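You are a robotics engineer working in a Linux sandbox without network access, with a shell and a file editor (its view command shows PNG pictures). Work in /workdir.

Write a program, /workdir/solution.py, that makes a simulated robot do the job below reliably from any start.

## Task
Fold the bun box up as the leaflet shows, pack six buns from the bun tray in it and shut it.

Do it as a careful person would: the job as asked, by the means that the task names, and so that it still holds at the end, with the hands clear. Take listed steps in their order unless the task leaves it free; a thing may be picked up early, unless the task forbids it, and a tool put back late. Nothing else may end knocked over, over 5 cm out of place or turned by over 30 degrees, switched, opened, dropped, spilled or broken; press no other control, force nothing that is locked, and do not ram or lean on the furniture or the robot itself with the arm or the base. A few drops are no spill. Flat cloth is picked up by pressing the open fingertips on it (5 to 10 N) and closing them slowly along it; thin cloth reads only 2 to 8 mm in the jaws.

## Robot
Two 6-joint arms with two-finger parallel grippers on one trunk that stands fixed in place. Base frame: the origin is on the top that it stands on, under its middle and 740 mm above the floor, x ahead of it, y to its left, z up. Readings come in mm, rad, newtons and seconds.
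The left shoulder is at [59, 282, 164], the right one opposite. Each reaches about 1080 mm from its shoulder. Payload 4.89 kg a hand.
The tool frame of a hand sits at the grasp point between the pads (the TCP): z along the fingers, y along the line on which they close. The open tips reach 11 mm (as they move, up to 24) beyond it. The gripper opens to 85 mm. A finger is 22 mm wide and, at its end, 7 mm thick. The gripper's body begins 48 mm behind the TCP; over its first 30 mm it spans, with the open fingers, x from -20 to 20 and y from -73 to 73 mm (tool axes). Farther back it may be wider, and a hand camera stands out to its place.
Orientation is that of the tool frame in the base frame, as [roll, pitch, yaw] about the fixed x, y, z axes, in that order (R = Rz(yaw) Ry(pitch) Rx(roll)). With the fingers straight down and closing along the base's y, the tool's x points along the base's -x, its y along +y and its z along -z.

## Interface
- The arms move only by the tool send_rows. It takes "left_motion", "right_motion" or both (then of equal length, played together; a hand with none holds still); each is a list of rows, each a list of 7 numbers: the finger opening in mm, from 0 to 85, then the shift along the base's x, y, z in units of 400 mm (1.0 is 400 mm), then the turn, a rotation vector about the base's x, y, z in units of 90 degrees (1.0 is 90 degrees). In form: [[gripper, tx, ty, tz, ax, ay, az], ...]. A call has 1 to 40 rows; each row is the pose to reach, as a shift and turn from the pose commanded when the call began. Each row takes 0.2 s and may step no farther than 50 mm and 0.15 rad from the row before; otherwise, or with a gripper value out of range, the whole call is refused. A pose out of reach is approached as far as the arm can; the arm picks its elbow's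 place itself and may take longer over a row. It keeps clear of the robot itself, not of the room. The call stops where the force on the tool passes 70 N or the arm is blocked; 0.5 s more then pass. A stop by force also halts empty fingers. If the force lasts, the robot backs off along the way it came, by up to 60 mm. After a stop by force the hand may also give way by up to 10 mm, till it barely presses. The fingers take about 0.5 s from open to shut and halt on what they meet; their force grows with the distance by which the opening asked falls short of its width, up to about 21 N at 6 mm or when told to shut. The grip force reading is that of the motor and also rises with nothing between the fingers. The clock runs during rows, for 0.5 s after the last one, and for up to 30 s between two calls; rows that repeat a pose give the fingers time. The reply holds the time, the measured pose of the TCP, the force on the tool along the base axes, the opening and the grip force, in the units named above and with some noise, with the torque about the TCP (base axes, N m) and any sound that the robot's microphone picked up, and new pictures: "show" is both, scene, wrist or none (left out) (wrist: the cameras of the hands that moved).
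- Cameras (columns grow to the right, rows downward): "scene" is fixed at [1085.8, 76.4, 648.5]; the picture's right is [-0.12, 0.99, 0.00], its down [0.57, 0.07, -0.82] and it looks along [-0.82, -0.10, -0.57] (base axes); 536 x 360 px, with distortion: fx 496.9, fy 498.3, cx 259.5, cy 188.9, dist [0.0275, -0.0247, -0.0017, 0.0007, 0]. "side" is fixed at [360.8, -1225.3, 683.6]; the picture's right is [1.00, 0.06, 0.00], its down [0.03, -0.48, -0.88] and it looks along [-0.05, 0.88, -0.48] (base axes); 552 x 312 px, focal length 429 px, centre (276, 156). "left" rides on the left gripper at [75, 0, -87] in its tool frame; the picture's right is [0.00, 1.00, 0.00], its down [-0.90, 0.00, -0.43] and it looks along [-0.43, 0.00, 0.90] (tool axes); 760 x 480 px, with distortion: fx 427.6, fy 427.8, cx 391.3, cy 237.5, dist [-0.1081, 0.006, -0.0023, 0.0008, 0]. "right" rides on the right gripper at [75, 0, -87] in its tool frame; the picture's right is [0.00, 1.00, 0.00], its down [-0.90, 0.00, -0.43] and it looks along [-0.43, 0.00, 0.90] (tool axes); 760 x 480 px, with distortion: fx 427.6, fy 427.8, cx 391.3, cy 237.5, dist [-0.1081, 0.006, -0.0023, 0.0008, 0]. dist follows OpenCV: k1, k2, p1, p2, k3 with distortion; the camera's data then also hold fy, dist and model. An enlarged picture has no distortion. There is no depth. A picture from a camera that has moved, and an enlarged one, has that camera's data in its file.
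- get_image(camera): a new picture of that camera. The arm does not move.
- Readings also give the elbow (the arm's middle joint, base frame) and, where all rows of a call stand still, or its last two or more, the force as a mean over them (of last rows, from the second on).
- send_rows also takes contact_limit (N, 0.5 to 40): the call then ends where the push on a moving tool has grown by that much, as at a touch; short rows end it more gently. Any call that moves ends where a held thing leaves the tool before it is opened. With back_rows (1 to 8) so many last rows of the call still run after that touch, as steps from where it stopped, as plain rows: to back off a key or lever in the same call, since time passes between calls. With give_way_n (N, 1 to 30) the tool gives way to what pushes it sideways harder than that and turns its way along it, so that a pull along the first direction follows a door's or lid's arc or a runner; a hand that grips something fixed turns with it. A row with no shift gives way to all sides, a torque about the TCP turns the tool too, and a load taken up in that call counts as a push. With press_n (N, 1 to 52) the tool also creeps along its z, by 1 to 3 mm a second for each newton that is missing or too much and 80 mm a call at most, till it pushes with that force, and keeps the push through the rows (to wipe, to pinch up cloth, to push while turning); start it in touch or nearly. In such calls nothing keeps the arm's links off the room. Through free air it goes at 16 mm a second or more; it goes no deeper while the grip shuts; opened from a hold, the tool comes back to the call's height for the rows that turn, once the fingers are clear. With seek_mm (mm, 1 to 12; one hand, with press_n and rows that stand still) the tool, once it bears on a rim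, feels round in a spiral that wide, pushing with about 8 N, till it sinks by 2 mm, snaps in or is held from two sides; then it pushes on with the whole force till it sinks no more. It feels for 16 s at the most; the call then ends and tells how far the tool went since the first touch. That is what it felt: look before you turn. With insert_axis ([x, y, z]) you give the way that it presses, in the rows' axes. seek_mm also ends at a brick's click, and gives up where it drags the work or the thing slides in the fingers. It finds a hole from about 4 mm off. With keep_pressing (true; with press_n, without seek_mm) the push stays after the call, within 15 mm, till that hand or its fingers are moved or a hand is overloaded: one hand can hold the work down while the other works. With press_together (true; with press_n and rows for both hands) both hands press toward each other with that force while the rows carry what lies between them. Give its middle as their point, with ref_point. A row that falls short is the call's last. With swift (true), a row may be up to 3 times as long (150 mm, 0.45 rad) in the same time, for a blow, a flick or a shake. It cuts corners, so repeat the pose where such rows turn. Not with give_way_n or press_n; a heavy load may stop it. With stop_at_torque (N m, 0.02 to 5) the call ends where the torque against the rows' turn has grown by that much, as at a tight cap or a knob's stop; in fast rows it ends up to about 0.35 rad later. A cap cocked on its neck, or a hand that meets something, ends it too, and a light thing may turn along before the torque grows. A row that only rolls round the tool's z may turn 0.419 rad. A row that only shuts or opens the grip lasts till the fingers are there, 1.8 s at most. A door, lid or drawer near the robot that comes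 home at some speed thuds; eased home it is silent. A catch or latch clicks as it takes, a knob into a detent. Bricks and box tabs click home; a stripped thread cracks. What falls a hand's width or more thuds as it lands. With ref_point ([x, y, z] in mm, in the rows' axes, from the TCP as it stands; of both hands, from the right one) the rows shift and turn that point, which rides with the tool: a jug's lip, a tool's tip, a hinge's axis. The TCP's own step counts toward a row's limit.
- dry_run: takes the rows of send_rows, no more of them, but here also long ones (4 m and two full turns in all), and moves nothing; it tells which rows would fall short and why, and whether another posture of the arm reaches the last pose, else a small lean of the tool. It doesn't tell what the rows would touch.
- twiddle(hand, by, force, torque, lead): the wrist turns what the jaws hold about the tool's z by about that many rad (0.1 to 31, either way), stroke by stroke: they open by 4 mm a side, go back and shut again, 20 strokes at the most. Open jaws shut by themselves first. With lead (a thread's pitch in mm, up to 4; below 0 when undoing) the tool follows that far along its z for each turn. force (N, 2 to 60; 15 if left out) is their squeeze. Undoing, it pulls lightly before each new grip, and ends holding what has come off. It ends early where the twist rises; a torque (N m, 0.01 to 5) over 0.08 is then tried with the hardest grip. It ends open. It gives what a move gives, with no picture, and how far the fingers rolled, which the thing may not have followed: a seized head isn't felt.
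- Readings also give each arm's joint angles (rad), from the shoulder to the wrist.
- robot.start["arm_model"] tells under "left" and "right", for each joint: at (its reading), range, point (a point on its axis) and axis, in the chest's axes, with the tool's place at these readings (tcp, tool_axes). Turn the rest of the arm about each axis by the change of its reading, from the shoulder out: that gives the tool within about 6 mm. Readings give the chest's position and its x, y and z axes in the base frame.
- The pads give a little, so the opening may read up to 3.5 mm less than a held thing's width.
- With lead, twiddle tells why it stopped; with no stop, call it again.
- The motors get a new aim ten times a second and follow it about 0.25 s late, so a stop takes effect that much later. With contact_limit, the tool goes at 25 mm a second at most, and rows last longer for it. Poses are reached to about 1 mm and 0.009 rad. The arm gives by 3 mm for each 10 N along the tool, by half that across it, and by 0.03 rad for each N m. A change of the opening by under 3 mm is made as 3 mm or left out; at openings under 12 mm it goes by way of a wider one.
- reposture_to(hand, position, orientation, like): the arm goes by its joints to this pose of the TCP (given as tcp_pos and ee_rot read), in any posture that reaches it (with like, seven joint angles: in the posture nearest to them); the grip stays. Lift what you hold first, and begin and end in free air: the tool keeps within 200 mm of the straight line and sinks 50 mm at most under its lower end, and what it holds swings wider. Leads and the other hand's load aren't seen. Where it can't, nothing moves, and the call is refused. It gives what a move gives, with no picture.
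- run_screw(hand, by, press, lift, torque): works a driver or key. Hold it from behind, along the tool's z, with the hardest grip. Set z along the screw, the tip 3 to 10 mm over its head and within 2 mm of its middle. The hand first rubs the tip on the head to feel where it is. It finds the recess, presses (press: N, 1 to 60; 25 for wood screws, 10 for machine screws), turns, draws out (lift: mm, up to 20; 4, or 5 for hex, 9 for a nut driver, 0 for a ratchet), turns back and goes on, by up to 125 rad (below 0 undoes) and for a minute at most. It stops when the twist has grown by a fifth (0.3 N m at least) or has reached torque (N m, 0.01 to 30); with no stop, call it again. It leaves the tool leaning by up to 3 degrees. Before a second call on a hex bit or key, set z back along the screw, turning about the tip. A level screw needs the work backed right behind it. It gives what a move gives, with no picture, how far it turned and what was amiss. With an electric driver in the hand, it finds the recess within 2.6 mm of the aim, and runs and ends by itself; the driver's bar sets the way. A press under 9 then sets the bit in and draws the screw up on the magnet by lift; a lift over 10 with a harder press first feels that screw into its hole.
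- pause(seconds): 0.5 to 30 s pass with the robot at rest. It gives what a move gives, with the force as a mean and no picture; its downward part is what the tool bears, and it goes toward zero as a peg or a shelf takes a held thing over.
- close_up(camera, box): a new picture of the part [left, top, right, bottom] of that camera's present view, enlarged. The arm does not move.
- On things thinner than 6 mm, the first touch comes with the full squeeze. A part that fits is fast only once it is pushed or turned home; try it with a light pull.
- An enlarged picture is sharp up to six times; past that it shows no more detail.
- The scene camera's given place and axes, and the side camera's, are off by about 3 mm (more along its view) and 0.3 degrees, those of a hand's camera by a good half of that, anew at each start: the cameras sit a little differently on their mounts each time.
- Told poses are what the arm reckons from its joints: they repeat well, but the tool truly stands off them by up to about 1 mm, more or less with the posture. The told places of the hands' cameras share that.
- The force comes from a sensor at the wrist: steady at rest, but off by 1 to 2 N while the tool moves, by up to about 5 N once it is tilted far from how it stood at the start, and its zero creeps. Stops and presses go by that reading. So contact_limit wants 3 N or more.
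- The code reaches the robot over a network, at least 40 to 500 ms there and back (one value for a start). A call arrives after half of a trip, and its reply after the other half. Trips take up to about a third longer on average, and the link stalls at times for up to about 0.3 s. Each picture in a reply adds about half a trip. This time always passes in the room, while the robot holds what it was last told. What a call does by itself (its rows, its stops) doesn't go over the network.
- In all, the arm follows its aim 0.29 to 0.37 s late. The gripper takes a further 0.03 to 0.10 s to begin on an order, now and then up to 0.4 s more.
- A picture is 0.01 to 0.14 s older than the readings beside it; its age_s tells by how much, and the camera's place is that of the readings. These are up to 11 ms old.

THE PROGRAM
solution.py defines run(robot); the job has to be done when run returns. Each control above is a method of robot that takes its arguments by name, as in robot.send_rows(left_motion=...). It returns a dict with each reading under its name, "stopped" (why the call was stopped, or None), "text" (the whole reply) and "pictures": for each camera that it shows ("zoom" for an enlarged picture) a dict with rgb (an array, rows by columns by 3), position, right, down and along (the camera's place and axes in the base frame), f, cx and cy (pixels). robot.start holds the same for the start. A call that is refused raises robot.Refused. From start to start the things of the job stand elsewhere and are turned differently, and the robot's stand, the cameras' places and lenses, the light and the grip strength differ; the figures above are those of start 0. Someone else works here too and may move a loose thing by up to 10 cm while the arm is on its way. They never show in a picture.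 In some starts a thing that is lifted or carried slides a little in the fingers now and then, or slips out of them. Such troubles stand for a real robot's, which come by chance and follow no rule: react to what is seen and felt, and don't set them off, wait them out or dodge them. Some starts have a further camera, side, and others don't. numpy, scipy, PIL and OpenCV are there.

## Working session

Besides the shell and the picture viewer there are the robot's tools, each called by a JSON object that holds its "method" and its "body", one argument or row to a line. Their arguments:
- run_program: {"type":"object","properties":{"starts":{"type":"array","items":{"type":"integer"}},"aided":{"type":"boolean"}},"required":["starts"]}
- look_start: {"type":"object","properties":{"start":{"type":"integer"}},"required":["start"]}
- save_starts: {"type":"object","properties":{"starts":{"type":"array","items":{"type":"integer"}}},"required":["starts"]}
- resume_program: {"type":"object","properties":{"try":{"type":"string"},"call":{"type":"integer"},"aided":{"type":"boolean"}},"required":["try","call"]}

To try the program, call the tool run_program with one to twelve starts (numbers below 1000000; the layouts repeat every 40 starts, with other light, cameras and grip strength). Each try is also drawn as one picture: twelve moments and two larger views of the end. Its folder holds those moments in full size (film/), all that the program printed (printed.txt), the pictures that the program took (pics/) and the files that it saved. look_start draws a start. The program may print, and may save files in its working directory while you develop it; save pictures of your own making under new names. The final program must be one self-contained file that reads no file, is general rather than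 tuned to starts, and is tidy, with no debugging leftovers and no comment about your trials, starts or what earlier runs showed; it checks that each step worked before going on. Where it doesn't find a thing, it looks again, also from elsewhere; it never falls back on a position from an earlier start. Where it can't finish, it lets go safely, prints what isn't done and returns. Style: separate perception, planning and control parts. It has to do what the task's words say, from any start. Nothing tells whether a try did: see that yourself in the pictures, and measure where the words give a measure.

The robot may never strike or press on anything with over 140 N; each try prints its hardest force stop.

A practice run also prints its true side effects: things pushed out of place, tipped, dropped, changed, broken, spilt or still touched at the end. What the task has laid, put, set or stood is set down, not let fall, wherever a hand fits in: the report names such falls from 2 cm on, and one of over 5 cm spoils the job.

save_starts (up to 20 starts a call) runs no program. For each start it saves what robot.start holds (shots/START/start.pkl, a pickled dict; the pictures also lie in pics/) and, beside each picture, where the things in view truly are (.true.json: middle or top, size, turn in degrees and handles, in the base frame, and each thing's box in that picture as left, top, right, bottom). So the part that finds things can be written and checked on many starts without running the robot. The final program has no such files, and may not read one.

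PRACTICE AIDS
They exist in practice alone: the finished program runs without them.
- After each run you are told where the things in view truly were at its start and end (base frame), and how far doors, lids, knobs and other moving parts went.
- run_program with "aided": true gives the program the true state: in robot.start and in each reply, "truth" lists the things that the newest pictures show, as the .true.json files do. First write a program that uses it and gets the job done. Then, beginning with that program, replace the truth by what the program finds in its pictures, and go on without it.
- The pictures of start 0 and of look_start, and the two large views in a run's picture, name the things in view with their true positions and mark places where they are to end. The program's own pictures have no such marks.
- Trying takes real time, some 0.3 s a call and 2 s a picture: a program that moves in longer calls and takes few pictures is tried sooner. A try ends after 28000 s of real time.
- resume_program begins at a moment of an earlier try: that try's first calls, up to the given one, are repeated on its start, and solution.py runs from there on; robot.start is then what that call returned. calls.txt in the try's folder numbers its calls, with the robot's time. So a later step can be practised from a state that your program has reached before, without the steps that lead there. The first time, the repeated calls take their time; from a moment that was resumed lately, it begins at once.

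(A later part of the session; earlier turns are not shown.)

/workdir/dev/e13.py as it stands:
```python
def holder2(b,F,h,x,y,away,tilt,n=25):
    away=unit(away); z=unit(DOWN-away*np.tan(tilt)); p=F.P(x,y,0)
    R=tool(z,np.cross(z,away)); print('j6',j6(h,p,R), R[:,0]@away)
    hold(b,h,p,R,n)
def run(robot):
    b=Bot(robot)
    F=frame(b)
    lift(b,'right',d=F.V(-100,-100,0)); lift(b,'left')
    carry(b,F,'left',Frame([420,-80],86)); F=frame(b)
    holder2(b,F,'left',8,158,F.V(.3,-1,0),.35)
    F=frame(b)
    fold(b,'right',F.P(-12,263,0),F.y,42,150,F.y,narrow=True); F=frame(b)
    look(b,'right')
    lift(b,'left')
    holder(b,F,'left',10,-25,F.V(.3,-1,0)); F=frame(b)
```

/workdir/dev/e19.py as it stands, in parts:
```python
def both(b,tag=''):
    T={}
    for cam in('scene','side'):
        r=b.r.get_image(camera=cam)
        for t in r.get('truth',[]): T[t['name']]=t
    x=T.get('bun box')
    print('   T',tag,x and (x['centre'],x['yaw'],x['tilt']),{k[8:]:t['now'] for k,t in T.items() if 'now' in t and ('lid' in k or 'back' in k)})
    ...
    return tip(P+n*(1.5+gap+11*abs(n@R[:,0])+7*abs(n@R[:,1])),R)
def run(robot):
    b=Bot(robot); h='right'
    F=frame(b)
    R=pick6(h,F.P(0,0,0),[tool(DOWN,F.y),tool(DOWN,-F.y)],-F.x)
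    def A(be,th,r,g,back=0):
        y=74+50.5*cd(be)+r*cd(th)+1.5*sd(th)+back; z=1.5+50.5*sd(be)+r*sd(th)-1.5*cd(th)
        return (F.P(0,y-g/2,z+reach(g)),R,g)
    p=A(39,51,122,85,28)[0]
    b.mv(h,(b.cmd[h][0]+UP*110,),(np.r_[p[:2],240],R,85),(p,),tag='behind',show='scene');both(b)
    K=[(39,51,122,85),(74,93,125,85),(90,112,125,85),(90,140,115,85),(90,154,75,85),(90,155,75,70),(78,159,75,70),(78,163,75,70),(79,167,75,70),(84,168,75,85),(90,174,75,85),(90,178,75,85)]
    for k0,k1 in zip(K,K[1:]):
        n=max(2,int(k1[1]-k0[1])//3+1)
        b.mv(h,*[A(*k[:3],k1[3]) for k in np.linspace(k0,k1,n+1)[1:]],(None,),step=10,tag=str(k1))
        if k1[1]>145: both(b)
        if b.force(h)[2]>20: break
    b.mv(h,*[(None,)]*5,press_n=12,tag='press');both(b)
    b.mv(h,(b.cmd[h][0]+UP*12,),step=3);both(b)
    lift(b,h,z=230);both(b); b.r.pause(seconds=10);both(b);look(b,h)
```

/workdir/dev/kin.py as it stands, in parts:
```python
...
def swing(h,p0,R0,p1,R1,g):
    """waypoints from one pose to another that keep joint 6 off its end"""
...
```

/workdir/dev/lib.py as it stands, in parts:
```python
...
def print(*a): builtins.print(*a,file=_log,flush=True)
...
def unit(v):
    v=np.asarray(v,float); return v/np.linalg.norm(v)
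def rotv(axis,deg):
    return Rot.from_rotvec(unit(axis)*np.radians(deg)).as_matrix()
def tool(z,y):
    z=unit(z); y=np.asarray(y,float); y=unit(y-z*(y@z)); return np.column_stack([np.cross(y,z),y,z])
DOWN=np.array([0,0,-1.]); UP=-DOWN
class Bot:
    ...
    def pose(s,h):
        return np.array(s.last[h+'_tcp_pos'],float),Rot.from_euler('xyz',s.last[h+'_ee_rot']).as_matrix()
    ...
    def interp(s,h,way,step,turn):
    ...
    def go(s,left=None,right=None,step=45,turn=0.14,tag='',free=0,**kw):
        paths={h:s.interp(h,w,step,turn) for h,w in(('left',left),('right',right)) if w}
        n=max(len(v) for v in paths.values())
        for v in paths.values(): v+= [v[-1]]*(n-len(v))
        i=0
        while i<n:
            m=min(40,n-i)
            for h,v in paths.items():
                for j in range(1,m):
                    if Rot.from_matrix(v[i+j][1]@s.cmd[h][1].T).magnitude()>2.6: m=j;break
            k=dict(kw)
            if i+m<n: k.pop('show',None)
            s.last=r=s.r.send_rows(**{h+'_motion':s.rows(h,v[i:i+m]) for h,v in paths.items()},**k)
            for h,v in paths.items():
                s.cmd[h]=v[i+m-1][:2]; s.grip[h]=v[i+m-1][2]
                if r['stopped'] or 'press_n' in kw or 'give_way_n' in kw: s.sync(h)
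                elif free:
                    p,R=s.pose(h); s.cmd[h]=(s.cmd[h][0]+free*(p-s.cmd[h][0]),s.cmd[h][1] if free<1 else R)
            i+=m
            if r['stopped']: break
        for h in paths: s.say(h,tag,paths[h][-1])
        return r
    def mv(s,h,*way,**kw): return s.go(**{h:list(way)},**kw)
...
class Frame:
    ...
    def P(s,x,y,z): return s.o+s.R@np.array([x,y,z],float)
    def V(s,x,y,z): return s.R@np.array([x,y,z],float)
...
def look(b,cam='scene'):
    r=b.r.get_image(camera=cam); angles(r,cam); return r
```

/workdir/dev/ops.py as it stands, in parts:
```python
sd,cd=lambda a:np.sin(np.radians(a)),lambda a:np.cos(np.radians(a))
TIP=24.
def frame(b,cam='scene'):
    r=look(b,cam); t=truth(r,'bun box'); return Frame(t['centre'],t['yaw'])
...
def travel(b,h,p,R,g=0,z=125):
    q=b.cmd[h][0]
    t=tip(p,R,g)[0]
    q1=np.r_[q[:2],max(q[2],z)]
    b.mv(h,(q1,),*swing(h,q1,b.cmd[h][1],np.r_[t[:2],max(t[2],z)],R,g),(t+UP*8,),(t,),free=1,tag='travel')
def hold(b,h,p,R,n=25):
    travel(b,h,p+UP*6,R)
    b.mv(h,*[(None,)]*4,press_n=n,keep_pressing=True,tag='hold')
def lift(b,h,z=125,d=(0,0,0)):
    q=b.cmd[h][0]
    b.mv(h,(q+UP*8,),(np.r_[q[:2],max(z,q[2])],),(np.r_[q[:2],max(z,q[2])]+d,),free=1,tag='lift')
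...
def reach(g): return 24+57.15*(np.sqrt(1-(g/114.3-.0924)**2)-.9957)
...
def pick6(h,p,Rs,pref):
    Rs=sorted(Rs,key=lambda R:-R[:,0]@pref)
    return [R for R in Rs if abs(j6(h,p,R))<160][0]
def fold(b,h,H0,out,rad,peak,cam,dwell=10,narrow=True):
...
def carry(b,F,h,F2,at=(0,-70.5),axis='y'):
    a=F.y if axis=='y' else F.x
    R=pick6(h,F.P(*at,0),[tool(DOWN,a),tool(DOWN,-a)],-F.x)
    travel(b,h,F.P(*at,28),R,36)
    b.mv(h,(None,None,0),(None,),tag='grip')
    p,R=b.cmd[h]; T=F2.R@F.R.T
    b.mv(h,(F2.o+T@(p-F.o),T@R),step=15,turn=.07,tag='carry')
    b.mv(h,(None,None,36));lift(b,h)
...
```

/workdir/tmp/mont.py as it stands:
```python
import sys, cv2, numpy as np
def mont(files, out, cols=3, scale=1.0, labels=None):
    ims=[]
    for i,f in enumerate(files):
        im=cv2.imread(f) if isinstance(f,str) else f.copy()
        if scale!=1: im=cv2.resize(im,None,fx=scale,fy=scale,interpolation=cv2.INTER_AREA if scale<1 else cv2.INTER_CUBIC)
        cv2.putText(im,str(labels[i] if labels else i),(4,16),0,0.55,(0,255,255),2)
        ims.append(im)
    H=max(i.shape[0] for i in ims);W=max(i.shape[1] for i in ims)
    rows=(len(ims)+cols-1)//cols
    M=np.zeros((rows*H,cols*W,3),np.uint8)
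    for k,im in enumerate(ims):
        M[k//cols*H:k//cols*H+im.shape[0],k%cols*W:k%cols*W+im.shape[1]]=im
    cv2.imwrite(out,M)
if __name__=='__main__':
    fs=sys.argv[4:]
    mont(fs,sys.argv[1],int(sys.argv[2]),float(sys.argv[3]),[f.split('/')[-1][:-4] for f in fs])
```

```bash
cd /workdir; cat $(./last)/log.txt | cut -c1-230; tail -1 $(./last)/calls.txt; P=$(./last)/pics; python3 tmp/mont.py tmp/m.png 4 0.85 $(ls $P/*side.png | tail -12)
```

```text
   T scene ([371.0, -87.0, 2.0], 86.0, 0) {'lid flap': 88.6, 'lid': 12.3, 'left lid wing': 92.9, 'right lid wing': 92.4, 'back wall': 38.8, 'left back ear': 86.2, 'right back ear': 86.7, 'right side': 90.1}
[626|10] behind r p[194.5 -74.4 136.8] err [-0.2  0.3 -0.8] 0.1deg F[0.4, -0.1, -0.4] O[0.1, 0.0, 1.1] gap 84.7/0.0  
   T  ([371.0, -87.0, 2.0], 86.0, 0) {'lid flap': 88.6, 'lid': 12.3, 'left lid wing': 92.9, 'right lid wing': 92.4, 'back wall': 38.8, 'left back ear': 86.2, 'right back ear': 86.7}
[631|22] (74, 93, 125, 85) r p[331.  -83.9 184.6] err [ 0.3  0.3 -0.8] 0.1deg F[-0.4, 0.2, -0.1] O[0.1, 0.0, 1.0] gap 85.1/0.5  
[633|27] (90, 112, 125, 85) r p[384.9 -87.  178.7] err [-0.   1.  -0.2] 0.1deg F[-0.6, -0.4, -0.3] O[0.0, 0.1, 0.9] gap 85.1/0.0  
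[636|36] (90, 140, 115, 85) r p[426.5 -90.6 137.5] err [ 0.   0.3 -0. ] 0.1deg F[-0.4, 0.3, 1.0] O[0.1, 0.0, 1.0] gap 85.1/0.9  
[638|41] (90, 154, 75, 85) r p[406.5 -89.   96.9] err [0.3 0.5 0.2] 0.1deg F[0.4, 0.2, 1.3] O[0.2, 0.1, 0.9] gap 85.1/0.9  
   T  ([376.0, -87.0, 2.0], 86.0, 0) {'lid flap': 88.3, 'lid': 61.5, 'left lid wing': 92.9, 'right lid wing': 92.3, 'back wall': 90.5}
[640|46] (90, 155, 75, 70) r p[399.8 -88.3 101. ] err [0.5 0.7 0. ] 0.0deg F[0.8, -0.8, 0.7] O[-0.1, 0.1, 1.0] gap 70.5/1.4  
   T  ([379.0, -87.0, 2.0], 86.0, 0) {'lid flap': 102.7, 'lid': 64.9, 'right lid wing': 92.3, 'left lid wing': 92.9, 'back wall': 87.8}
[641|51] (78, 159, 75, 70) r p[391.9 -87.5  96. ] err [1.  0.9 0.9] 0.2deg F[1.6, 0.1, 3.4] O[0.1, 0.0, 1.2] gap 71.6/1.8  
   T  ([378.0, -87.0, 2.0], 86.0, 0) {'lid': 70.4, 'lid flap': 113.2, 'right lid wing': 92.2, 'left lid wing': 92.7, 'back wall': 84.7}
[643|56] (78, 163, 75, 70) r p[394.  -87.6  91.5] err [1.3 0.9 1.3] 0.6deg F[1.3, 0.0, 5.1] O[0.2, 0.1, 1.3] gap 72.0/4.7  
   T  ([378.0, -87.0, 2.0], 86.0, 0) {'lid': 73.2, 'lid flap': 113.1, 'right lid wing': 92.1, 'left lid wing': 92.6, 'back wall': 85.3}
[645|64] (79, 167, 75, 70) r p[396.1 -87.5  88.6] err [1.1 1.2 3.3] 1.1deg F[1.0, -1.0, 8.7] O[0.3, 0.3, 0.8] gap 72.0/8.7  
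   T  ([378.0, -87.0, 2.0], 86.0, 0) {'lid': 75.5, 'lid flap': 111.4, 'right lid wing': 92.1, 'left lid wing': 92.5, 'back wall': 85.7}
[646|69] (84, 168, 75, 85) r p[406.1 -88.6  82.7] err [-1.1  0.9  3.5] 0.9deg F[-4.2, -0.2, 12.8] O[-0.2, 0.1, 0.9] gap 85.7/2.0  
   T  ([378.0, -87.0, 2.0], 86.0, 0) {'lid flap': 94.8, 'lid': 71.1, 'right lid wing': 92.1, 'left lid wing': 92.5, 'back wall': 90.5}
[648|75] (90, 174, 75, 85) r p[412.6 -88.6  80.4] err [-1.2  1.4  8.6] 1.6deg F[-7.6, 1.0, 24.4] O[0.0, 0.0, 1.1] gap 86.8/3.8  
   T  ([387.0, -87.0, 1.0], 86.0, 0) {'lid': 71.1, 'lid flap': 94.1, 'right lid wing': 92.1, 'left lid wing': 92.5, 'back wall': 90.5}
[650|81] press r p[413.4 -88.7  81.1] err [-0.4  1.3  9.3] 0.9deg F[-5.6, -0.3, 12.5] O[0.0, 0.1, 1.1] gap 86.8/3.4  
   T  ([388.0, -87.0, 2.0], 86.0, 0) {'lid': 71.1, 'lid flap': 94.0, 'right lid wing': 92.1, 'left lid wing': 92.5, 'back wall': 90.5}
[652|87]  r p[413.6 -89.5  89.2] err [ 0.2 -0.8 -3.9] 0.9deg F[-0.6, 0.8, -0.1] O[-0.1, 0.2, 1.2] gap 85.1/0.8  
   T  ([388.0, -87.0, 2.0], 86.0, 0) {'lid flap': 88.6, 'lid': 67.4, 'left lid wing': 92.5, 'right lid wing': 92.1, 'back wall': 89.1}
[654|93] lift r p[413.8 -89.3 225.8] err [ 0.4 -0.6 -4.2] 1.0deg F[0.0, 0.6, -0.8] O[0.0, 0.1, 1.3] gap 85.1/0.0  
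   T  ([392.0, -88.0, 2.0], 86.0, 0) {'lid flap': 88.5, 'lid': 40.2, 'left lid wing': 92.4, 'right lid wing': 92.1}
   T  ([392.0, -88.0, 2.0], 86.0, 0) {'lid flap': 88.5, 'lid': 40.2, 'left lid wing': 92.4, 'right lid wing': 92.1}
   T right ([392.0, -88.0, 2.0], 86.0, 0) {'lid flap': 88.5, 'lid': 40.2, 'wall top': 84.1, 'left lid wing': 92.4, 'right lid wing': 92.1, 'right side': 90.1, 'inner wall': 95.0, 'front wall': 89.5}
296 664.4 s get_image
```

View /workdir/tmp/m.png

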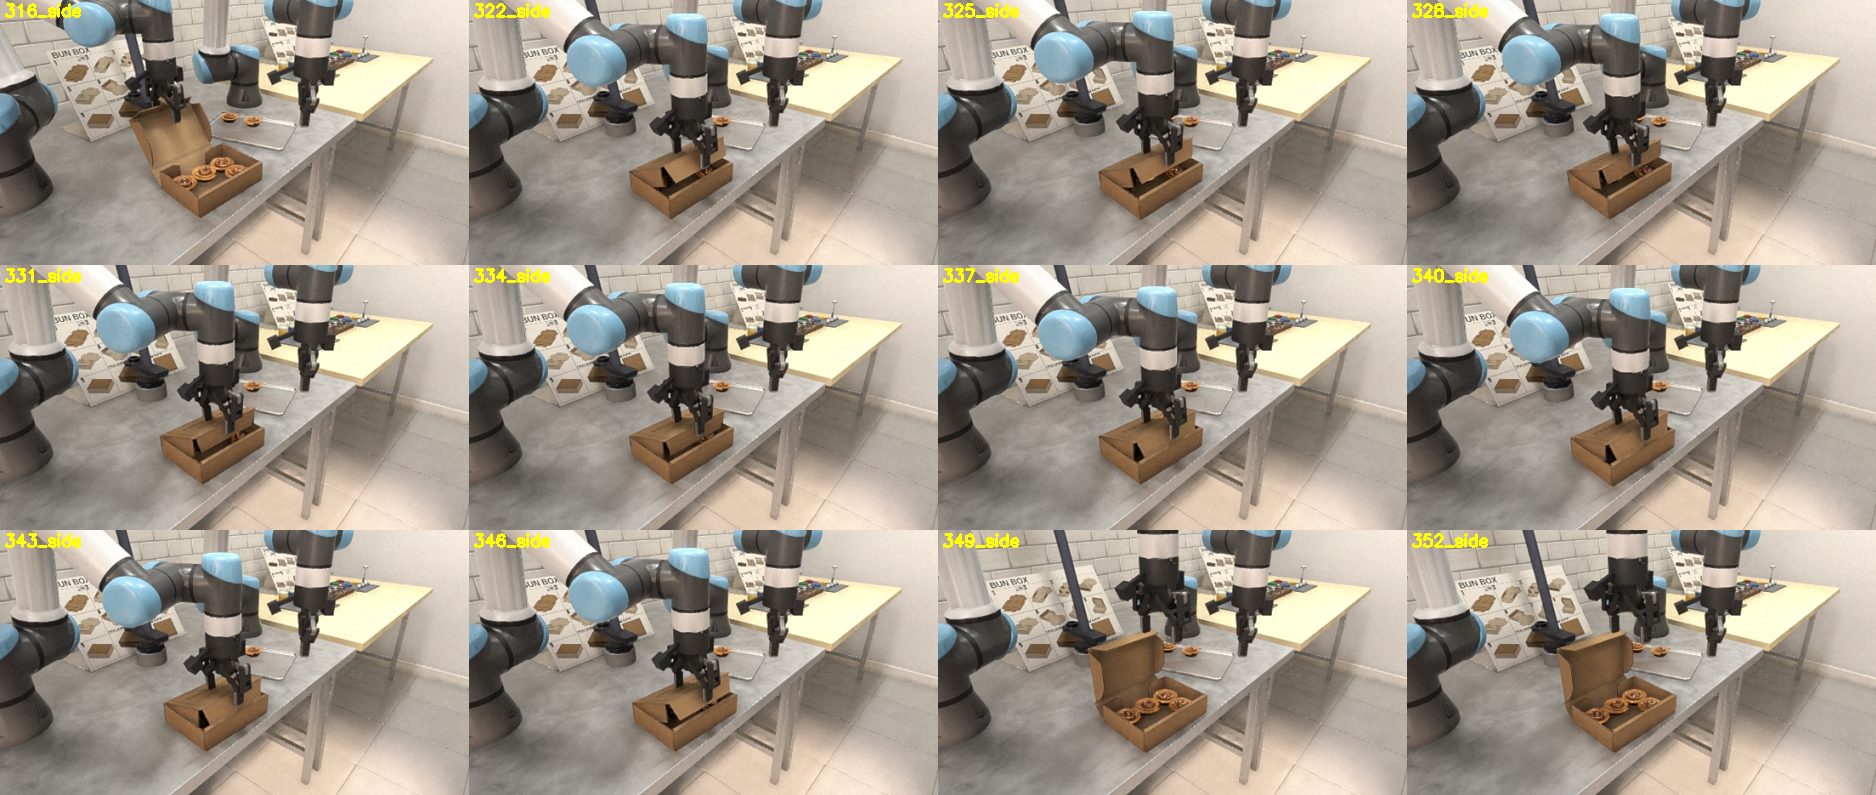

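```bash
cd /workdir
grep -n " 6[34][09]\." runs/035_start6/calls.txt
python3 - <<'EOF'
s=open('dev/e17.py').read()
open('dev/e20.py','w').write(s[:s.index('def run')]+'''def run(robot):
    b=Bot(robot); h='right'
    F=frame(b); R=b.cmd[h][1]; R=tool(DOWN,F.y*np.sign(R[:,1]@F.y)); g=70
    def B(y,z): return (F.P(0,y+g/2,z+reach(g)),R,g)
    b.mv(h,B(-55,80),B(-55,76),(None,),step=3,tag='in');both(b)
    for k in range(4):
        p=b.cmd[h][0]
        b.mv(h,(p-F.y*3.5,),step=1,press_n=7,tag='sink');both(b)
    b.mv(h,*[(None,)]*5,press_n=15,tag='press');both(b)
    b.mv(h,(b.cmd[h][0]+UP*15,),step=3);both(b)
    lift(b,h,z=230);both(b); b.r.pause(seconds=10);both(b);look(b,h)
''')
EOF
./mk dev/lib.py dev/kin.py dev/ops.py dev/e20.py
```

```text
266:266 639.6 s send_rows
267:267 639.7 s get_image
268:268 639.8 s get_image
```

{"method": "resume_program", "body": {
  "try": "035_start6",
  "call": 266,
  "aided": true
}}

```text
start 6: the program ran to its end; ended at 665 s after 29 calls; force stops 0; side effects: none; picture: runs/036_start6/film.png
truly, at the start (base frame, mm): bun box middle [335.0, -95.0, 2.0], turned 91.0 degrees; bun middle [320.0, 281.0, 18.0], turned -164.0 degrees; bun box inside top [334.0, -95.0, 3.0], turned 91.0 degrees; bun middle [261.0, 168.0, 18.0], turned 129.0 degrees; bun middle [148.0, 226.0, 18.0], turned -72.0 degrees; bun middle [234.0, 254.0, 18.0], turned 62.0 degrees; bun middle [347.0, 195.0, 18.0], turned -97.0 degrees; bun middle [176.0, 140.0, 18.0], turned -5.0 degrees; bun box right front ear middle [433.0, 32.0, 2.0], turned to -0.0 degrees (shut 90.0, open 0.0); bun box wall top middle [464.0, -92.0, 2.0], turned to -0.0 degrees (shut 90.0, open 0.0); bun box inner wall middle [492.0, -92.0, 2.0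], turned to -0.0 degrees (shut 90.0, open 0.0); bun box front wall middle [435.0, -93.0, 2.0], turned to -0.0 degrees (shut 90.0, open 0.0); bun box right side middle [333.0, 29.0, 2.0], turned to 0.0 degrees (shut 90.0, open 0.0); bun box left front ear middle [438.0, -217.0, 2.0], turned to -0.0 degrees (shut 90.0, open 0.0); bun box right back ear middle [233.0, 27.0, 2.0], turned to 0.0 degrees (shut 90.0, open 0.0); bun box back wall middle [236.0, -97.0, 2.0], turned to -0.0 degrees (shut 90.0, open 0.0)
truly, at the end (base frame, mm): bun box middle [381.0, -88.0, 2.0], turned 86.0 degrees; bun middle [344.0, -148.0, 17.0], turned -3.0 degrees; bun box inside top [379.0, -87.0, 3.0], turned 86.0 degrees; bun middle [348.0, -84.0, 17.0], turned 129.0 degrees; bun middle [353.0, -23.0, 17.0], turned -95.0 degrees; bun middle [412.0, -28.0, 17.0], turned -163.0 degrees; bun middle [148.0, 226.0, 18.0], turned -72.0 degrees; bun middle [234.0, 254.0, 18.0], turned 60.0 degrees; bun box lid flap middle [323.0, -84.0, 172.0], turned to 88.8 degrees (shut 90.0, open 0.0); bun box lid middle [288.0, -81.0, 108.0], turned to 51.4 degrees (shut 90.0, open 0.0); bun box wall top middle [452.0, -92.0, 53.0], turned to 84.2 degrees (shut 90.0, open 0.0); bun box right lid wing middle [314.0, 11.0, 108.0], turned to 92.1 degrees (shut 90.0, open 0.0); bun box left lid wing middle [301.0, -176.0, 108.0], turned to 92.6 degrees (shut 90.0, open 0.0); bun box right side middle [387.0, 11.0, 27.0], turned to 90.1 degrees (shut 90.0, open 0.0); bun box inner wall middle [448.0, -92.0, 28.0], turned to 95.0 degrees (shut 90.0, open 0.0); bun box front wall middle [455.0, -92.0, 27.0], turned to 89.5 degrees (shut 90.0, open 0.0)
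truly, parts that move: bun box right front ear turns from 90 (shut) to 0 (open) degrees: -0 at the start, -0 to -0 on the way, -0 at the end; bun box wall top turns from 90 (shut) to 0 (open) degrees: -0 at the start, -0 to 84.2 on the way, 84.2 at the end; bun box inner wall turns from 90 (shut) to 0 (open) degrees: -0 at the start, -0 to 95 on the way, 95 at the end; bun box front wall turns from 90 (shut) to 0 (open) degrees: -0 at the start, -0 to 90.2 on the way, 89.5 at the end; bun box right side turns from 90 (shut) to 0 (open) degrees: 0 at the start, 0 to 90.1 on the way, 90.1 at the end; bun box left front ear turns from 90 (shut) to 0 (open) degrees: -0 at the start, -0 to -0 on the way, -0 at the end; bun box right back ear turns from 90 (shut) to 0 (open) degrees: 0 at the start, 0 to 88.6 on the way, 88.6 at the end; bun box back wall turns from 90 (shut) to 0 (open) degrees: -0 at the start, -0 to 90.5 on the way, 50.1 at the end
```

```bash
cd /workdir; cat $(./last)/log.txt | cut -c1-230; tail -1 $(./last)/calls.txt; P=$(./last)/pics; python3 tmp/mont.py tmp/m.png 4 0.85 $(ls $P/*side.png | tail -8)
```

```text
   T scene ([379.0, -87.0, 2.0], 86.0, 0) {'lid flap': 102.7, 'lid': 64.9, 'wall top': 84.1, 'front wall': 89.5, 'right lid wing': 92.3, 'left lid wing': 92.9, 'back wall': 87.8, 'right side': 90.1}
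[641|44] in r p[399.5 -88.1  92.4] err [0.5 0.3 0.5] 0.3deg F[1.3, -1.1, 3.0] O[0.1, -0.1, 0.9] gap 70.9/1.5  
   T  ([379.0, -87.0, 2.0], 86.0, 0) {'lid flap': 103.5, 'lid': 74.3, 'right lid wing': 92.2, 'left lid wing': 92.6, 'back wall': 85.5}
[643|50] sink r p[403.  -88.5  88.8] err [ 0.6  0.1 -3.1] 0.3deg F[0.2, 0.6, 1.8] O[0.1, 0.2, 1.0] gap 70.9/1.8  
   T  ([379.0, -87.0, 2.0], 86.0, 0) {'lid': 76.5, 'lid flap': 99.3, 'right lid wing': 92.1, 'left lid wing': 92.6, 'back wall': 86.9}
[645|55] sink r p[405.5 -88.7  84.9] err [-1.   0.  -3.9] 0.0deg F[-0.2, 1.0, 2.1] O[0.1, 0.3, 1.2] gap 70.9/1.4  
   T  ([379.0, -87.0, 2.0], 86.0, 0) {'lid': 78.3, 'lid flap': 97.7, 'right lid wing': 92.1, 'left lid wing': 92.6, 'back wall': 88.5}
[646|62] sink r p[409.3 -89.1  80.9] err [ 0.3 -0.2 -4. ] 0.2deg F[-1.1, -0.1, 0.9] O[0.0, 0.0, 1.0] gap 70.5/1.1  
   T  ([379.0, -87.0, 2.0], 86.0, 0) {'lid': 80.3, 'lid flap': 96.9, 'right lid wing': 92.1, 'left lid wing': 92.6, 'back wall': 90.5}
[648|67] sink r p[412.9 -89.4  75.8] err [ 0.1 -0.1 -5.1] 0.0deg F[-0.6, -0.5, 1.1] O[0.0, 0.0, 1.1] gap 70.5/1.0  
   T  ([380.0, -87.0, 2.0], 86.0, 0) {'lid': 85.0, 'lid flap': 94.3, 'right lid wing': 92.1, 'left lid wing': 92.6, 'back wall': 90.5}
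[650|72] press r p[414.7 -89.2  68.9] err [ 1.8  0.2 -6.9] 0.9deg F[1.9, -1.0, 11.3] O[0.0, 0.2, 1.0] gap 72.0/4.6  
   T  ([380.0, -87.0, 2.0], 86.0, 0) {'lid': 91.1, 'lid flap': 89.2, 'right lid wing': 92.1, 'left lid wing': 92.6, 'back wall': 90.3}
[652|79]  r p[412.7 -89.4  77.7] err [-2.  -0.2 -6.2] 0.8deg F[-0.6, 0.1, -0.6] O[0.0, 0.2, 1.1] gap 70.5/0.1 stopped in row 5 (right hand): the held thing left the tool; the commanded pose is now the 
   T  ([380.0, -87.0, 2.0], 86.0, 0) {'lid flap': 91.1, 'lid': 87.1, 'right lid wing': 92.1, 'left lid wing': 92.6, 'back wall': 87.1}
[654|84] lift r p[412.6 -89.2 230.6] err [-0.1  0.2  0.6] 0.2deg F[-0.1, 0.1, -1.2] O[-0.2, 0.0, 0.9] gap 69.9/0.0  
   T  ([381.0, -88.0, 2.0], 86.0, 0) {'lid flap': 88.8, 'lid': 51.4, 'right lid wing': 92.1, 'left lid wing': 92.6}
   T  ([381.0, -88.0, 2.0], 86.0, 0) {'lid flap': 88.8, 'lid': 51.4, 'right lid wing': 92.1, 'left lid wing': 92.6}
   T right ([381.0, -88.0, 2.0], 86.0, 0) {'lid flap': 88.8, 'lid': 51.4, 'wall top': 84.2, 'right lid wing': 92.1, 'left lid wing': 92.6, 'right side': 90.1, 'inner wall': 95.0, 'front wall': 89.5}
295 664.6 s get_image
```

View /workdir/tmp/m.png

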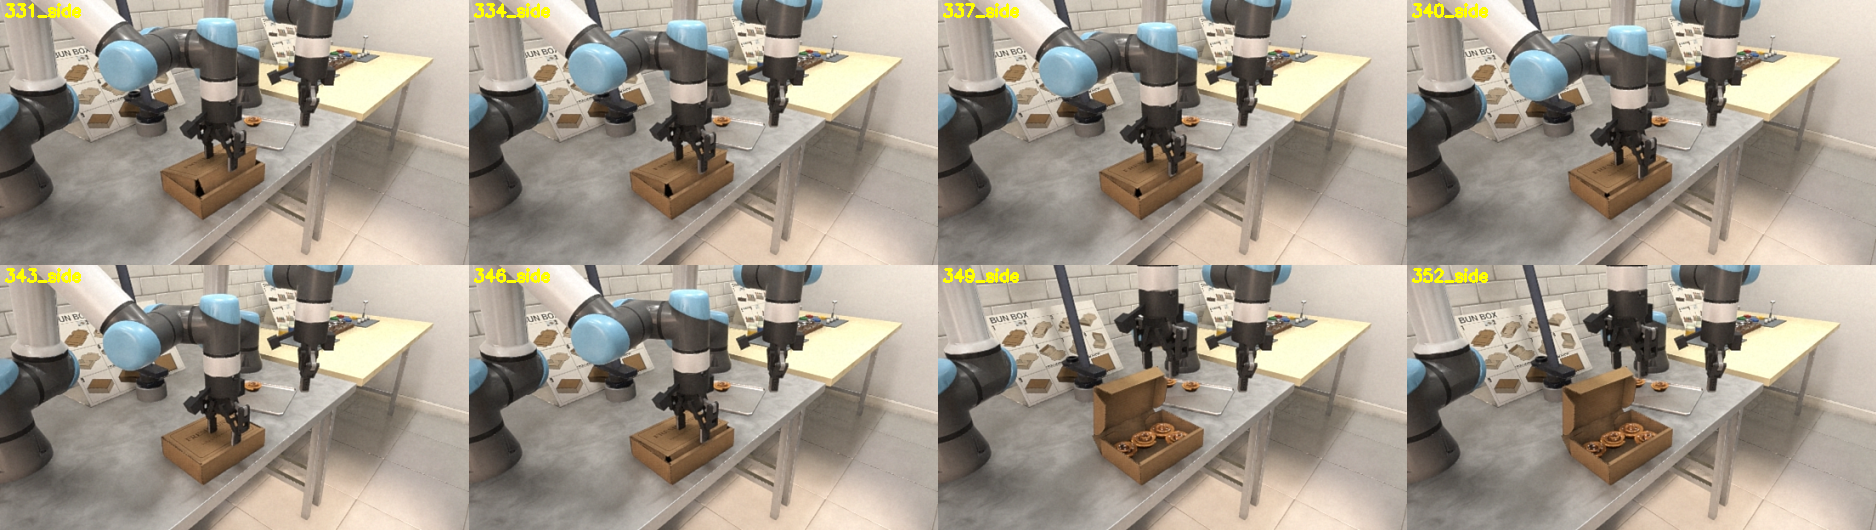

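```bash
cd /workdir
python3 - <<'EOF'
s=open('dev/lib.py').read()
s=s.replace("if r['stopped'] or 'press_n' in kw","if r['stopped'] or 'out of reach' in r['text'] or 'press_n' in kw")
open('dev/lib.py','w').write(s)
s=open('dev/e17.py').read()
open('dev/ops2.py','w').write(s[:s.index('def run')]+'''def holder2(b,F,h,x,y,away,tilt,n=25):
    away=unit(away); z=unit(DOWN-away*np.tan(tilt)); p=F.P(x,y,0)
    R=tool(z,np.cross(z,away))
    hold(b,h,p,R,n)
def raise_back(b,F,h,x=-10):
    R=pick6(h,F.P(x,263,0),[tool(DOWN,F.x),tool(DOWN,-F.x)],F.y)
    o=R[:,2]*TIP-F.y*11
    travel(b,h,F.P(x,300+11,4),R)
    b.mv(h,(F.P(x,272,1.5)-o,),(F.P(x,271,.4)-o,),step=6,tag='bend')
    b.mv(h,(F.P(x,255,.4)-o,),contact_limit=4,step=2,tag='edge')
    c=b.pose(h)[0]+o
    H=F.P(x,74,1.3); rad=(c-H)@F.y; print('rad',rad)
    def pt(a,r):
        t=np.interp(a,[0,10,45],[0,0,20]); Rt=rotv(F.x,-t)@R
        o=Rt[:,2]*TIP-(rotv(F.x,-t)@F.y)*11
        return (H+r*(F.y*cd(a)+UP*sd(a))+1.3*(F.y*sd(a)-UP*cd(a))-o,Rt)
    b.mv(h,pt(0,rad-2),(None,),*[pt(a,rad-2-a/30) for a in np.r_[1,2,np.linspace(4,106,27)]],(None,),step=15,tag='b106');both(b)
    b.r.pause(seconds=10)
    b.mv(h,*[pt(a,rad-5) for a in np.linspace(102,50,14)],pt(50,rad+15),step=20,tag='rel');both(b)
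    lift(b,h,z=260)
def pack(b,F,h,pairs):
    for p,(x,y) in pairs:
        p=np.r_[p,0.]
        d=F.V(1,1,0) if x*y<=0 else F.V(1,-1,0)
        R=pick6(h,p,[tool(DOWN,d),tool(DOWN,-d)],np.array([-1.,0,0]))
        q=np.r_[p[:2],12+reach(52)]
        via=F.P(130,-40,130)
        b.mv(h,(via,),*swing(h,via,b.cmd[h][1],q+UP*100,R,70),(q,),(None,None,46),(None,),(None,),tag='above')
        t=F.P(x,y,12+reach(52)+.5)
        b.mv(h,(q+UP*90,),(via,),(np.r_[t[:2],q[2]+80],),(t+UP*10,),step=30,tag='over');b.mv(h,(t,),step=5,tag='set')
        b.mv(h,(None,None,57),(None,),(t+UP*100,),tag='open')
''')
open('dev/e21.py','w').write('''def run(robot):
    b=Bot(robot)
    F=frame(b)
    lift(b,'right',d=F.V(-100,-100,0)); lift(b,'left')
    carry(b,F,'left',Frame([420,-80],86)); F=frame(b)
    holder2(b,F,'left',8,158,F.V(.3,-1,0),.35)
    F=frame(b)
    fold(b,'right',F.P(-12,263,0),F.y,42,106,F.y,dwell=0,narrow=True); F=frame(b)
    lift(b,'left')
    R=pick6('left',F.P(0,-70,0),[tool(DOWN,F.y),tool(DOWN,-F.y)],F.x)
    travel(b,'left',F.P(10,-70.5,28),R,36)
    b.mv('left',(None,None,0),(None,),tag='grip')
    F=frame(b)
    raise_back(b,F,'right')
    b.mv('left',(b.cmd['left'][0]+[-50,-10,0],),step=15)
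    b.mv('left',(None,None,40));lift(b,'left',z=150)
    b.mv('right',(np.array([420,-350,260.]),))
    F=frame(b)
    pack(b,F,'left',[((176,140),(-60,36)),((261,168),(0,36)),((347,195),(60,36)),((320,281),(0,-20))])
    b.mv('left',(F.P(200,-120,150),None,0));both(b)
''')
EOF
./mk dev/lib.py dev/kin.py dev/ops.py dev/ops2.py dev/e21.py
```

```text
(no output)
```

{"method": "resume_program", "body": {
  "try": "027_start6",
  "call": 147,
  "aided": true
}}

```text
start 6: the program ran to its end; ended at 570 s after 60 calls; force stops 0; side effects: none; picture: runs/037_start6/film.png
truly, at the start (base frame, mm): bun box middle [335.0, -95.0, 2.0], turned 91.0 degrees; bun middle [320.0, 281.0, 18.0], turned -164.0 degrees; bun box inside top [334.0, -95.0, 3.0], turned 91.0 degrees; bun middle [261.0, 168.0, 18.0], turned 129.0 degrees; bun middle [148.0, 226.0, 18.0], turned -72.0 degrees; bun middle [234.0, 254.0, 18.0], turned 62.0 degrees; bun middle [347.0, 195.0, 18.0], turned -97.0 degrees; bun middle [176.0, 140.0, 18.0], turned -5.0 degrees; bun box right front ear middle [433.0, 32.0, 2.0], turned to -0.0 degrees (shut 90.0, open 0.0); bun box wall top middle [464.0, -92.0, 2.0], turned to -0.0 degrees (shut 90.0, open 0.0); bun box inner wall middle [492.0, -92.0, 2.0], turned to -0.0 degrees (shut 90.0, open 0.0); bun box front wall middle [435.0, -93.0, 2.0], turned to -0.0 degrees (shut 90.0, open 0.0); bun box right side middle [333.0, 29.0, 2.0], turned to 0.0 degrees (shut 90.0, open 0.0); bun box left front ear middle [438.0, -217.0, 2.0], turned to -0.0 degrees (shut 90.0, open 0.0); bun box right back ear middle [233.0, 27.0, 2.0], turned to 0.0 degrees (shut 90.0, open 0.0); bun box back wall middle [236.0, -97.0, 2.0],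 turned to -0.0 degrees (shut 90.0, open 0.0)
truly, at the end (base frame, mm): bun box middle [372.0, -88.0, 2.0], turned 86.0 degrees; bun middle [332.0, -145.0, 17.0], turned -4.0 degrees; bun box inside top [370.0, -88.0, 3.0], turned 86.0 degrees; bun middle [336.0, -85.0, 17.0], turned 128.0 degrees; bun middle [340.0, -25.0, 17.0], turned -95.0 degrees; bun middle [392.0, -90.0, 17.0], turned -159.0 degrees; bun middle [148.0, 226.0, 18.0], turned -72.0 degrees; bun middle [234.0, 254.0, 18.0], turned 62.0 degrees; bun box right side middle [380.0, 10.0, 27.0], turned to 90.2 degrees (shut 90.0, open 0.0); bun box wall top middle [443.0, -94.0, 53.0], turned to 84.6 degrees (shut 90.0, open 0.0); bun box front wall middle [446.0, -94.0, 27.0], turned to 89.5 degrees (shut 90.0, open 0.0); bun box inner wall middle [439.0, -93.0, 28.0], turned to 94.6 degrees (shut 90.0, open 0.0); bun box right back ear middle [305.0, -13.0, 27.0], turned to 86.8 degrees (shut 90.0, open 0.0); bun box right lid wing middle [238.0, 16.0, 105.0], turned to 92.4 degrees (shut 90.0, open 0.0); bun box left side middle [365.0, -187.0, 27.0], turned to 90.1 degrees (shut 90.0, open 0.0); bun box left lid wing middle [224.0, -171.0, 105.0], turned to 92.9 degrees (shut 90.0, open 0.0)
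truly, parts that move: bun box right front ear turns from 90 (shut) to 0 (open) degrees: -0 at the start, -63.9 to 144.7 on the way, 89.6 at the end; bun box wall top turns from 90 (shut) to 0 (open) degrees: -0 at the start, -0 to 97.7 on the way, 84.6 at the end; bun box inner wall turns from 90 (shut) to 0 (open) degrees: -0 at the start, -0.2 to 108.7 on the way, 94.6 at the end; bun box front wall turns from 90 (shut) to 0 (open) degrees: -0 at the start, -0 to 90.5 on the way, 89.5 at the end; bun box right side turns from 90 (shut) to 0 (open) degrees: 0 at the start, 0 to 156.3 on the way, 90.2 at the end; bun box left front ear turns from 90 (shut) to 0 (open) degrees: -0 at the start, -59.3 to 147.1 on the way, 89.6 at the end; bun box right back ear turns from 90 (shut) to 0 (open) degrees: 0 at the start, -63.8 to 145.9 on the way, 86.8 at the end; bun box back wall turns from 90 (shut) to 0 (open) degrees: -0 at the start, -0.1 to 42.4 on the way, 42.4 at the end
```

```bash
cd /workdir; cat $(./last)/log.txt | cut -c1-230 | sed -n '9,60p'; tail -1 $(./last)/calls.txt
```

```text
   T scene ([419.0, -79.0, 2.0], 86.0, 0) {'wall top': 84.5, 'inner wall': 94.6, 'front wall': 89.5, 'left front ear': 89.6, 'right front ear': 89.6, 'left back ear': 84.7, 'left lid wing': 93.0, 'left side': 90.7}
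[454|843] travel l p[269.9 -58.   29. ] err [-0.1  0.2  0.5] 0.2deg F[-0.5, -0.1, 3.9] O[-0.1, 0.1, -0.5] gap 0.0/23.7  
[455|846] hold l p[269.7 -58.4  28.5] err [-0.2 -0.4 -0.5] 0.3deg F[0.0, 6.0, 26.7] O[-0.1, 0.5, -0.6] gap 0.0/24.3  
   T scene ([419.0, -79.0, 2.0], 86.0, 0) {'right lid wing': 92.4, 'right back ear': 86.4, 'left back ear': 84.7, 'left lid wing': 93.0, 'lid flap': 0.4, 'left side': 90.7}
[459|854] travel r p[ 95.7 -68.7  28.1] err [-0.2 -0.3  0.1] 0.5deg F[0.0, 0.0, -0.2] O[-0.2, 5.5, 26.8] gap 0.0/27.7  
[460|857] table r p[ 96.1 -68.3  24.4] err [0.2 0.1 2.9] 0.2deg F[-0.1, -0.1, 0.1] O[-0.1, 5.5, 26.8] gap 0.0/27.8 stopped in row 3 (right hand): the force on the tool changed by as much as was asked; the  
[462|862] edge r p[102.9 -69.2  24.3] err [-9.2  0.2 -0.1] 0.2deg F[-1.0, -0.4, -0.2] O[-0.1, 5.5, 26.5] gap 0.0/24.3 stopped in row 6 (right hand): the force on the tool changed by as much as was asked; the  
   edge found 0.013609729822880584 0.3999999999999986
[468|877] arc r p[153.3 -72.3  63.3] err [-0.8  0.5  0.2] 0.1deg F[-3.0, -0.5, 0.5] O[1.0, 4.7, 26.3] gap 0.0/23.4  
   T  ([420.0, -79.0, 2.0], 86.0, 0) {'lid flap': 102.5, 'right lid wing': 92.4, 'right back ear': 86.4, 'left back ear': 84.7, 'left lid wing': 92.9, 'right side': 90.2}
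[471|883]  r p[152.8 -72.7  77. ] err [ 0.3 -0.  -0.1] 0.2deg F[0.1, -0.1, -0.9] O[1.1, 4.6, 26.2] gap 0.0/27.6  
[472|886] lift r p[152.8 -72.9 125.1] err [ 0.3 -0.2  0.1] 0.2deg F[-0.4, 0.1, -1.1] O[0.9, 4.5, 26.4] gap 0.0/27.6  
   T scene ([420.0, -79.0, 2.0], 86.0, 0) {'right lid wing': 92.4, 'right back ear': 86.4, 'lid flap': 53.4, 'left back ear': 84.7, 'left lid wing': 92.9, 'right side': 90.2}
[474|890] lift l p[266.5 -58.2 116.2] err [-3.2  0.2 -8.8] 0.3deg F[-1.1, 1.2, 1.2] O[-0.4, 0.1, -0.8] gap 0.0/24.0  
[477|893] travel l p[492.  -74.4  51.9] err [ 1.  -0.5 -0.1] 0.3deg F[-0.1, 0.2, 1.1] O[-0.6, 0.4, -1.0] gap 35.9/0.0  
[478|895] grip l p[491.9 -74.4  52. ] err [-0.1  0.   0.1] 0.0deg F[-0.2, 0.7, 1.9] O[-0.5, 0.4, -0.9] gap 9.7/33.7  
   T scene ([421.0, -79.0, 2.0], 86.0, 0) {'wall top': 85.0, 'inner wall': 95.5, 'front wall': 89.8, 'right front ear': 89.6, 'left front ear': 89.6, 'lid flap': 53.3, 'right side': 90.2, 'left side': 90.6}
[480|900] travel r p[109.8 -67.2  27.9] err [-0.3  0.1 -0.1] 0.2deg F[-0.1, 0.1, -0.3] O[-0.5, 0.3, 1.2] gap 0.0/27.3  
[482|905] bend r p[138.4 -69.   29. ] err [-0.6  0.3  4.6] 0.4deg F[-5.0, -2.1, 12.3] O[2.6, 0.1, 0.9] gap 0.0/24.1  
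[484|908] edge r p[141.2 -69.1  29.7] err [-13.8   1.3   5.3] 0.5deg F[-1.5, 0.1, 0.6] O[1.0, 0.3, 1.0] gap 0.0/23.8 stopped in row 4 (right hand): the force on the tool changed by as much as was asked; the  
rad 194.80901035276565
[491|924] b106 r p[379.9 -86.3 204.4] err [ 1.1 -0.2  2. ] 0.2deg F[0.2, 1.1, 2.8] O[0.7, 0.6, 0.9] gap 0.0/23.9  
   T  ([422.0, -78.0, 2.0], 86.0, 0) {'lid flap': 55.9, 'lid': 22.6, 'left lid wing': 92.9}
[505|958] rel r p[192.7 -72.6 179.8] err [ 0.2  0.4 -0.2] 0.2deg F[0.5, 0.4, -0.9] O[0.2, 0.5, 1.2] gap 0.0/27.2  
   T  ([421.0, -78.0, 2.0], 86.0, 0) {'lid flap': 53.7, 'lid': 9.5}
[507|962] lift r p[192.5 -73.  260.2] err [0.  0.  0.2] 0.3deg F[0.4, 0.9, -1.5] O[0.4, 0.5, 1.0] gap 0.0/27.6  
[508|964]  l p[443.  -84.2  52.3] err [1.  0.2 0.4] 0.1deg F[0.3, 0.3, 0.6] O[0.4, 0.9, -1.6] gap 9.7/34.1  
[510|965]  l p[443.  -84.3  52.3] err [1.  0.1 0.4] 0.1deg F[0.2, 0.4, 0.9] O[0.3, 0.8, -1.5] gap 40.5/0.0  
[511|967] lift l p[443.1 -84.5 150.7] err [ 1.1 -0.1  0.7] 0.1deg F[0.1, 0.5, 0.5] O[0.3, 0.9, -1.5] gap 40.5/0.0  
[514|969]  r p[ 420.  -350.6  259.5] err [ 0.  -0.6 -0.5] 0.2deg F[0.5, 1.0, -0.5] O[0.1, 0.4, 0.5] gap 0.0/27.0  
   T scene ([372.0, -88.0, 2.0], 86.0, 0) {'wall top': 84.6, 'inner wall': 94.6, 'front wall': 89.5, 'right front ear': 89.6, 'left front ear': 89.6, 'right side': 90.2, 'left side': 90.1, 'right back ear': 86.8}
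[521|979] above l p[175.4 139.9  32.6] err [-0.6 -0.1  0.2] 0.2deg F[0.2, 0.3, 2.2] O[0.3, 1.3, -0.5] gap 46.0/2.0  
[526|987] over l p[ 331.3 -145.2   42.7] err [-0.6  0.1 -0.2] 0.1deg F[0.0, 0.2, 0.5] O[0.5, 1.2, -0.4] gap 46.0/1.9  
[527|989] set l p[ 331.4 -145.    32.3] err [-0.5  0.3 -0.6] 0.1deg F[0.0, 0.2, 0.6] O[0.4, 1.4, -0.3] gap 46.0/2.0  
[529|991] open l p[ 331.3 -145.1  133. ] err [-0.6  0.2  0.1] 0.1deg F[0.2, 0.4, 0.2] O[0.3, 1.4, -0.3] gap 57.6/0.0  
[533|996] above l p[260.1 169.   32.7] err [-0.9  1.   0.3] 0.2deg F[-0.2, 0.6, 2.4] O[0.0, 1.2, -0.8] gap 46.7/2.1  
[538|1003] over l p[335.8 -85.3  42.7] err [-0.3  0.2 -0.2] 0.2deg F[-0.3, 0.4, 1.1] O[0.1, 1.2, -0.5] gap 46.7/1.9  
[539|1004] set l p[336.  -85.   32.3] err [-0.1  0.5 -0.6] 0.2deg F[-0.5, -0.2, 1.0] O[0.2, 1.3, -0.4] gap 46.7/2.2  
[541|1007] open l p[335.7 -85.2 133. ] err [-0.4  0.3  0.1] 0.2deg F[-0.5, 0.4, 0.4] O[0.3, 1.3, -0.6] gap 57.2/0.1  
[547|1018] above l p[346.7 195.3  32.5] err [-0.3  0.3  0.1] 0.1deg F[0.1, 0.0, 1.3] O[0.1, 1.2, -0.5] gap 46.4/2.1  
[551|1026] over l p[339.9 -25.3  42.5] err [-0.4  0.3 -0.4] 0.1deg F[-0.1, -0.1, 0.9] O[0.3, 1.3, -0.6] gap 46.4/1.0  
[552|1029] set l p[339.8 -25.6  32.6] err [-0.5  0.  -0.3] 0.1deg F[0.1, 0.5, 0.7] O[0.3, 1.3, -0.3] gap 46.4/2.1  
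[554|1032] open l p[339.3 -25.2 132.6] err [-1.   0.4 -0.3] 0.1deg F[-0.3, 0.5, 0.7] O[0.2, 1.3, -0.2] gap 57.2/0.0  
[560|1041] above l p[319.1 281.5  31.8] err [-0.9  0.5 -0.6] 0.3deg F[-0.8, 0.4, 3.1] O[0.4, 1.3, -0.4] gap 47.1/7.2 stopped in row 21 (left hand): the held thing left the tool; the commanded pose is now the 
[565|1050] over l p[391.9 -89.8  43.2] err [-0.1 -0.4  0.3] 0.1deg F[0.2, 0.0, 0.7] O[0.3, 1.3, -0.4] gap 46.7/1.9  
[566|1052] set l p[391.9 -89.8  33.5] err [-0.1 -0.4  0.6] 0.1deg F[0.1, 0.2, 1.3] O[0.4, 1.3, -0.4] gap 46.7/1.9  
[568|1054] open l p[392.1 -89.6 133. ] err [ 0.1 -0.2  0.1] 0.2deg F[-0.1, 0.2, 0.6] O[0.3, 1.2, -0.5] gap 57.6/0.0  
[569|1055]  l p[505.6 103.  150.5] err [-0.1 -0.1  0.5] 0.3deg F[-0.3, 0.0, 1.0] O[0.4, 1.2, -0.5] gap 0.0/27.2  
   T  ([372.0, -88.0, 2.0], 86.0, 0) {'right back ear': 86.8, 'right lid wing': 92.4}
207 569.8 s get_image
```

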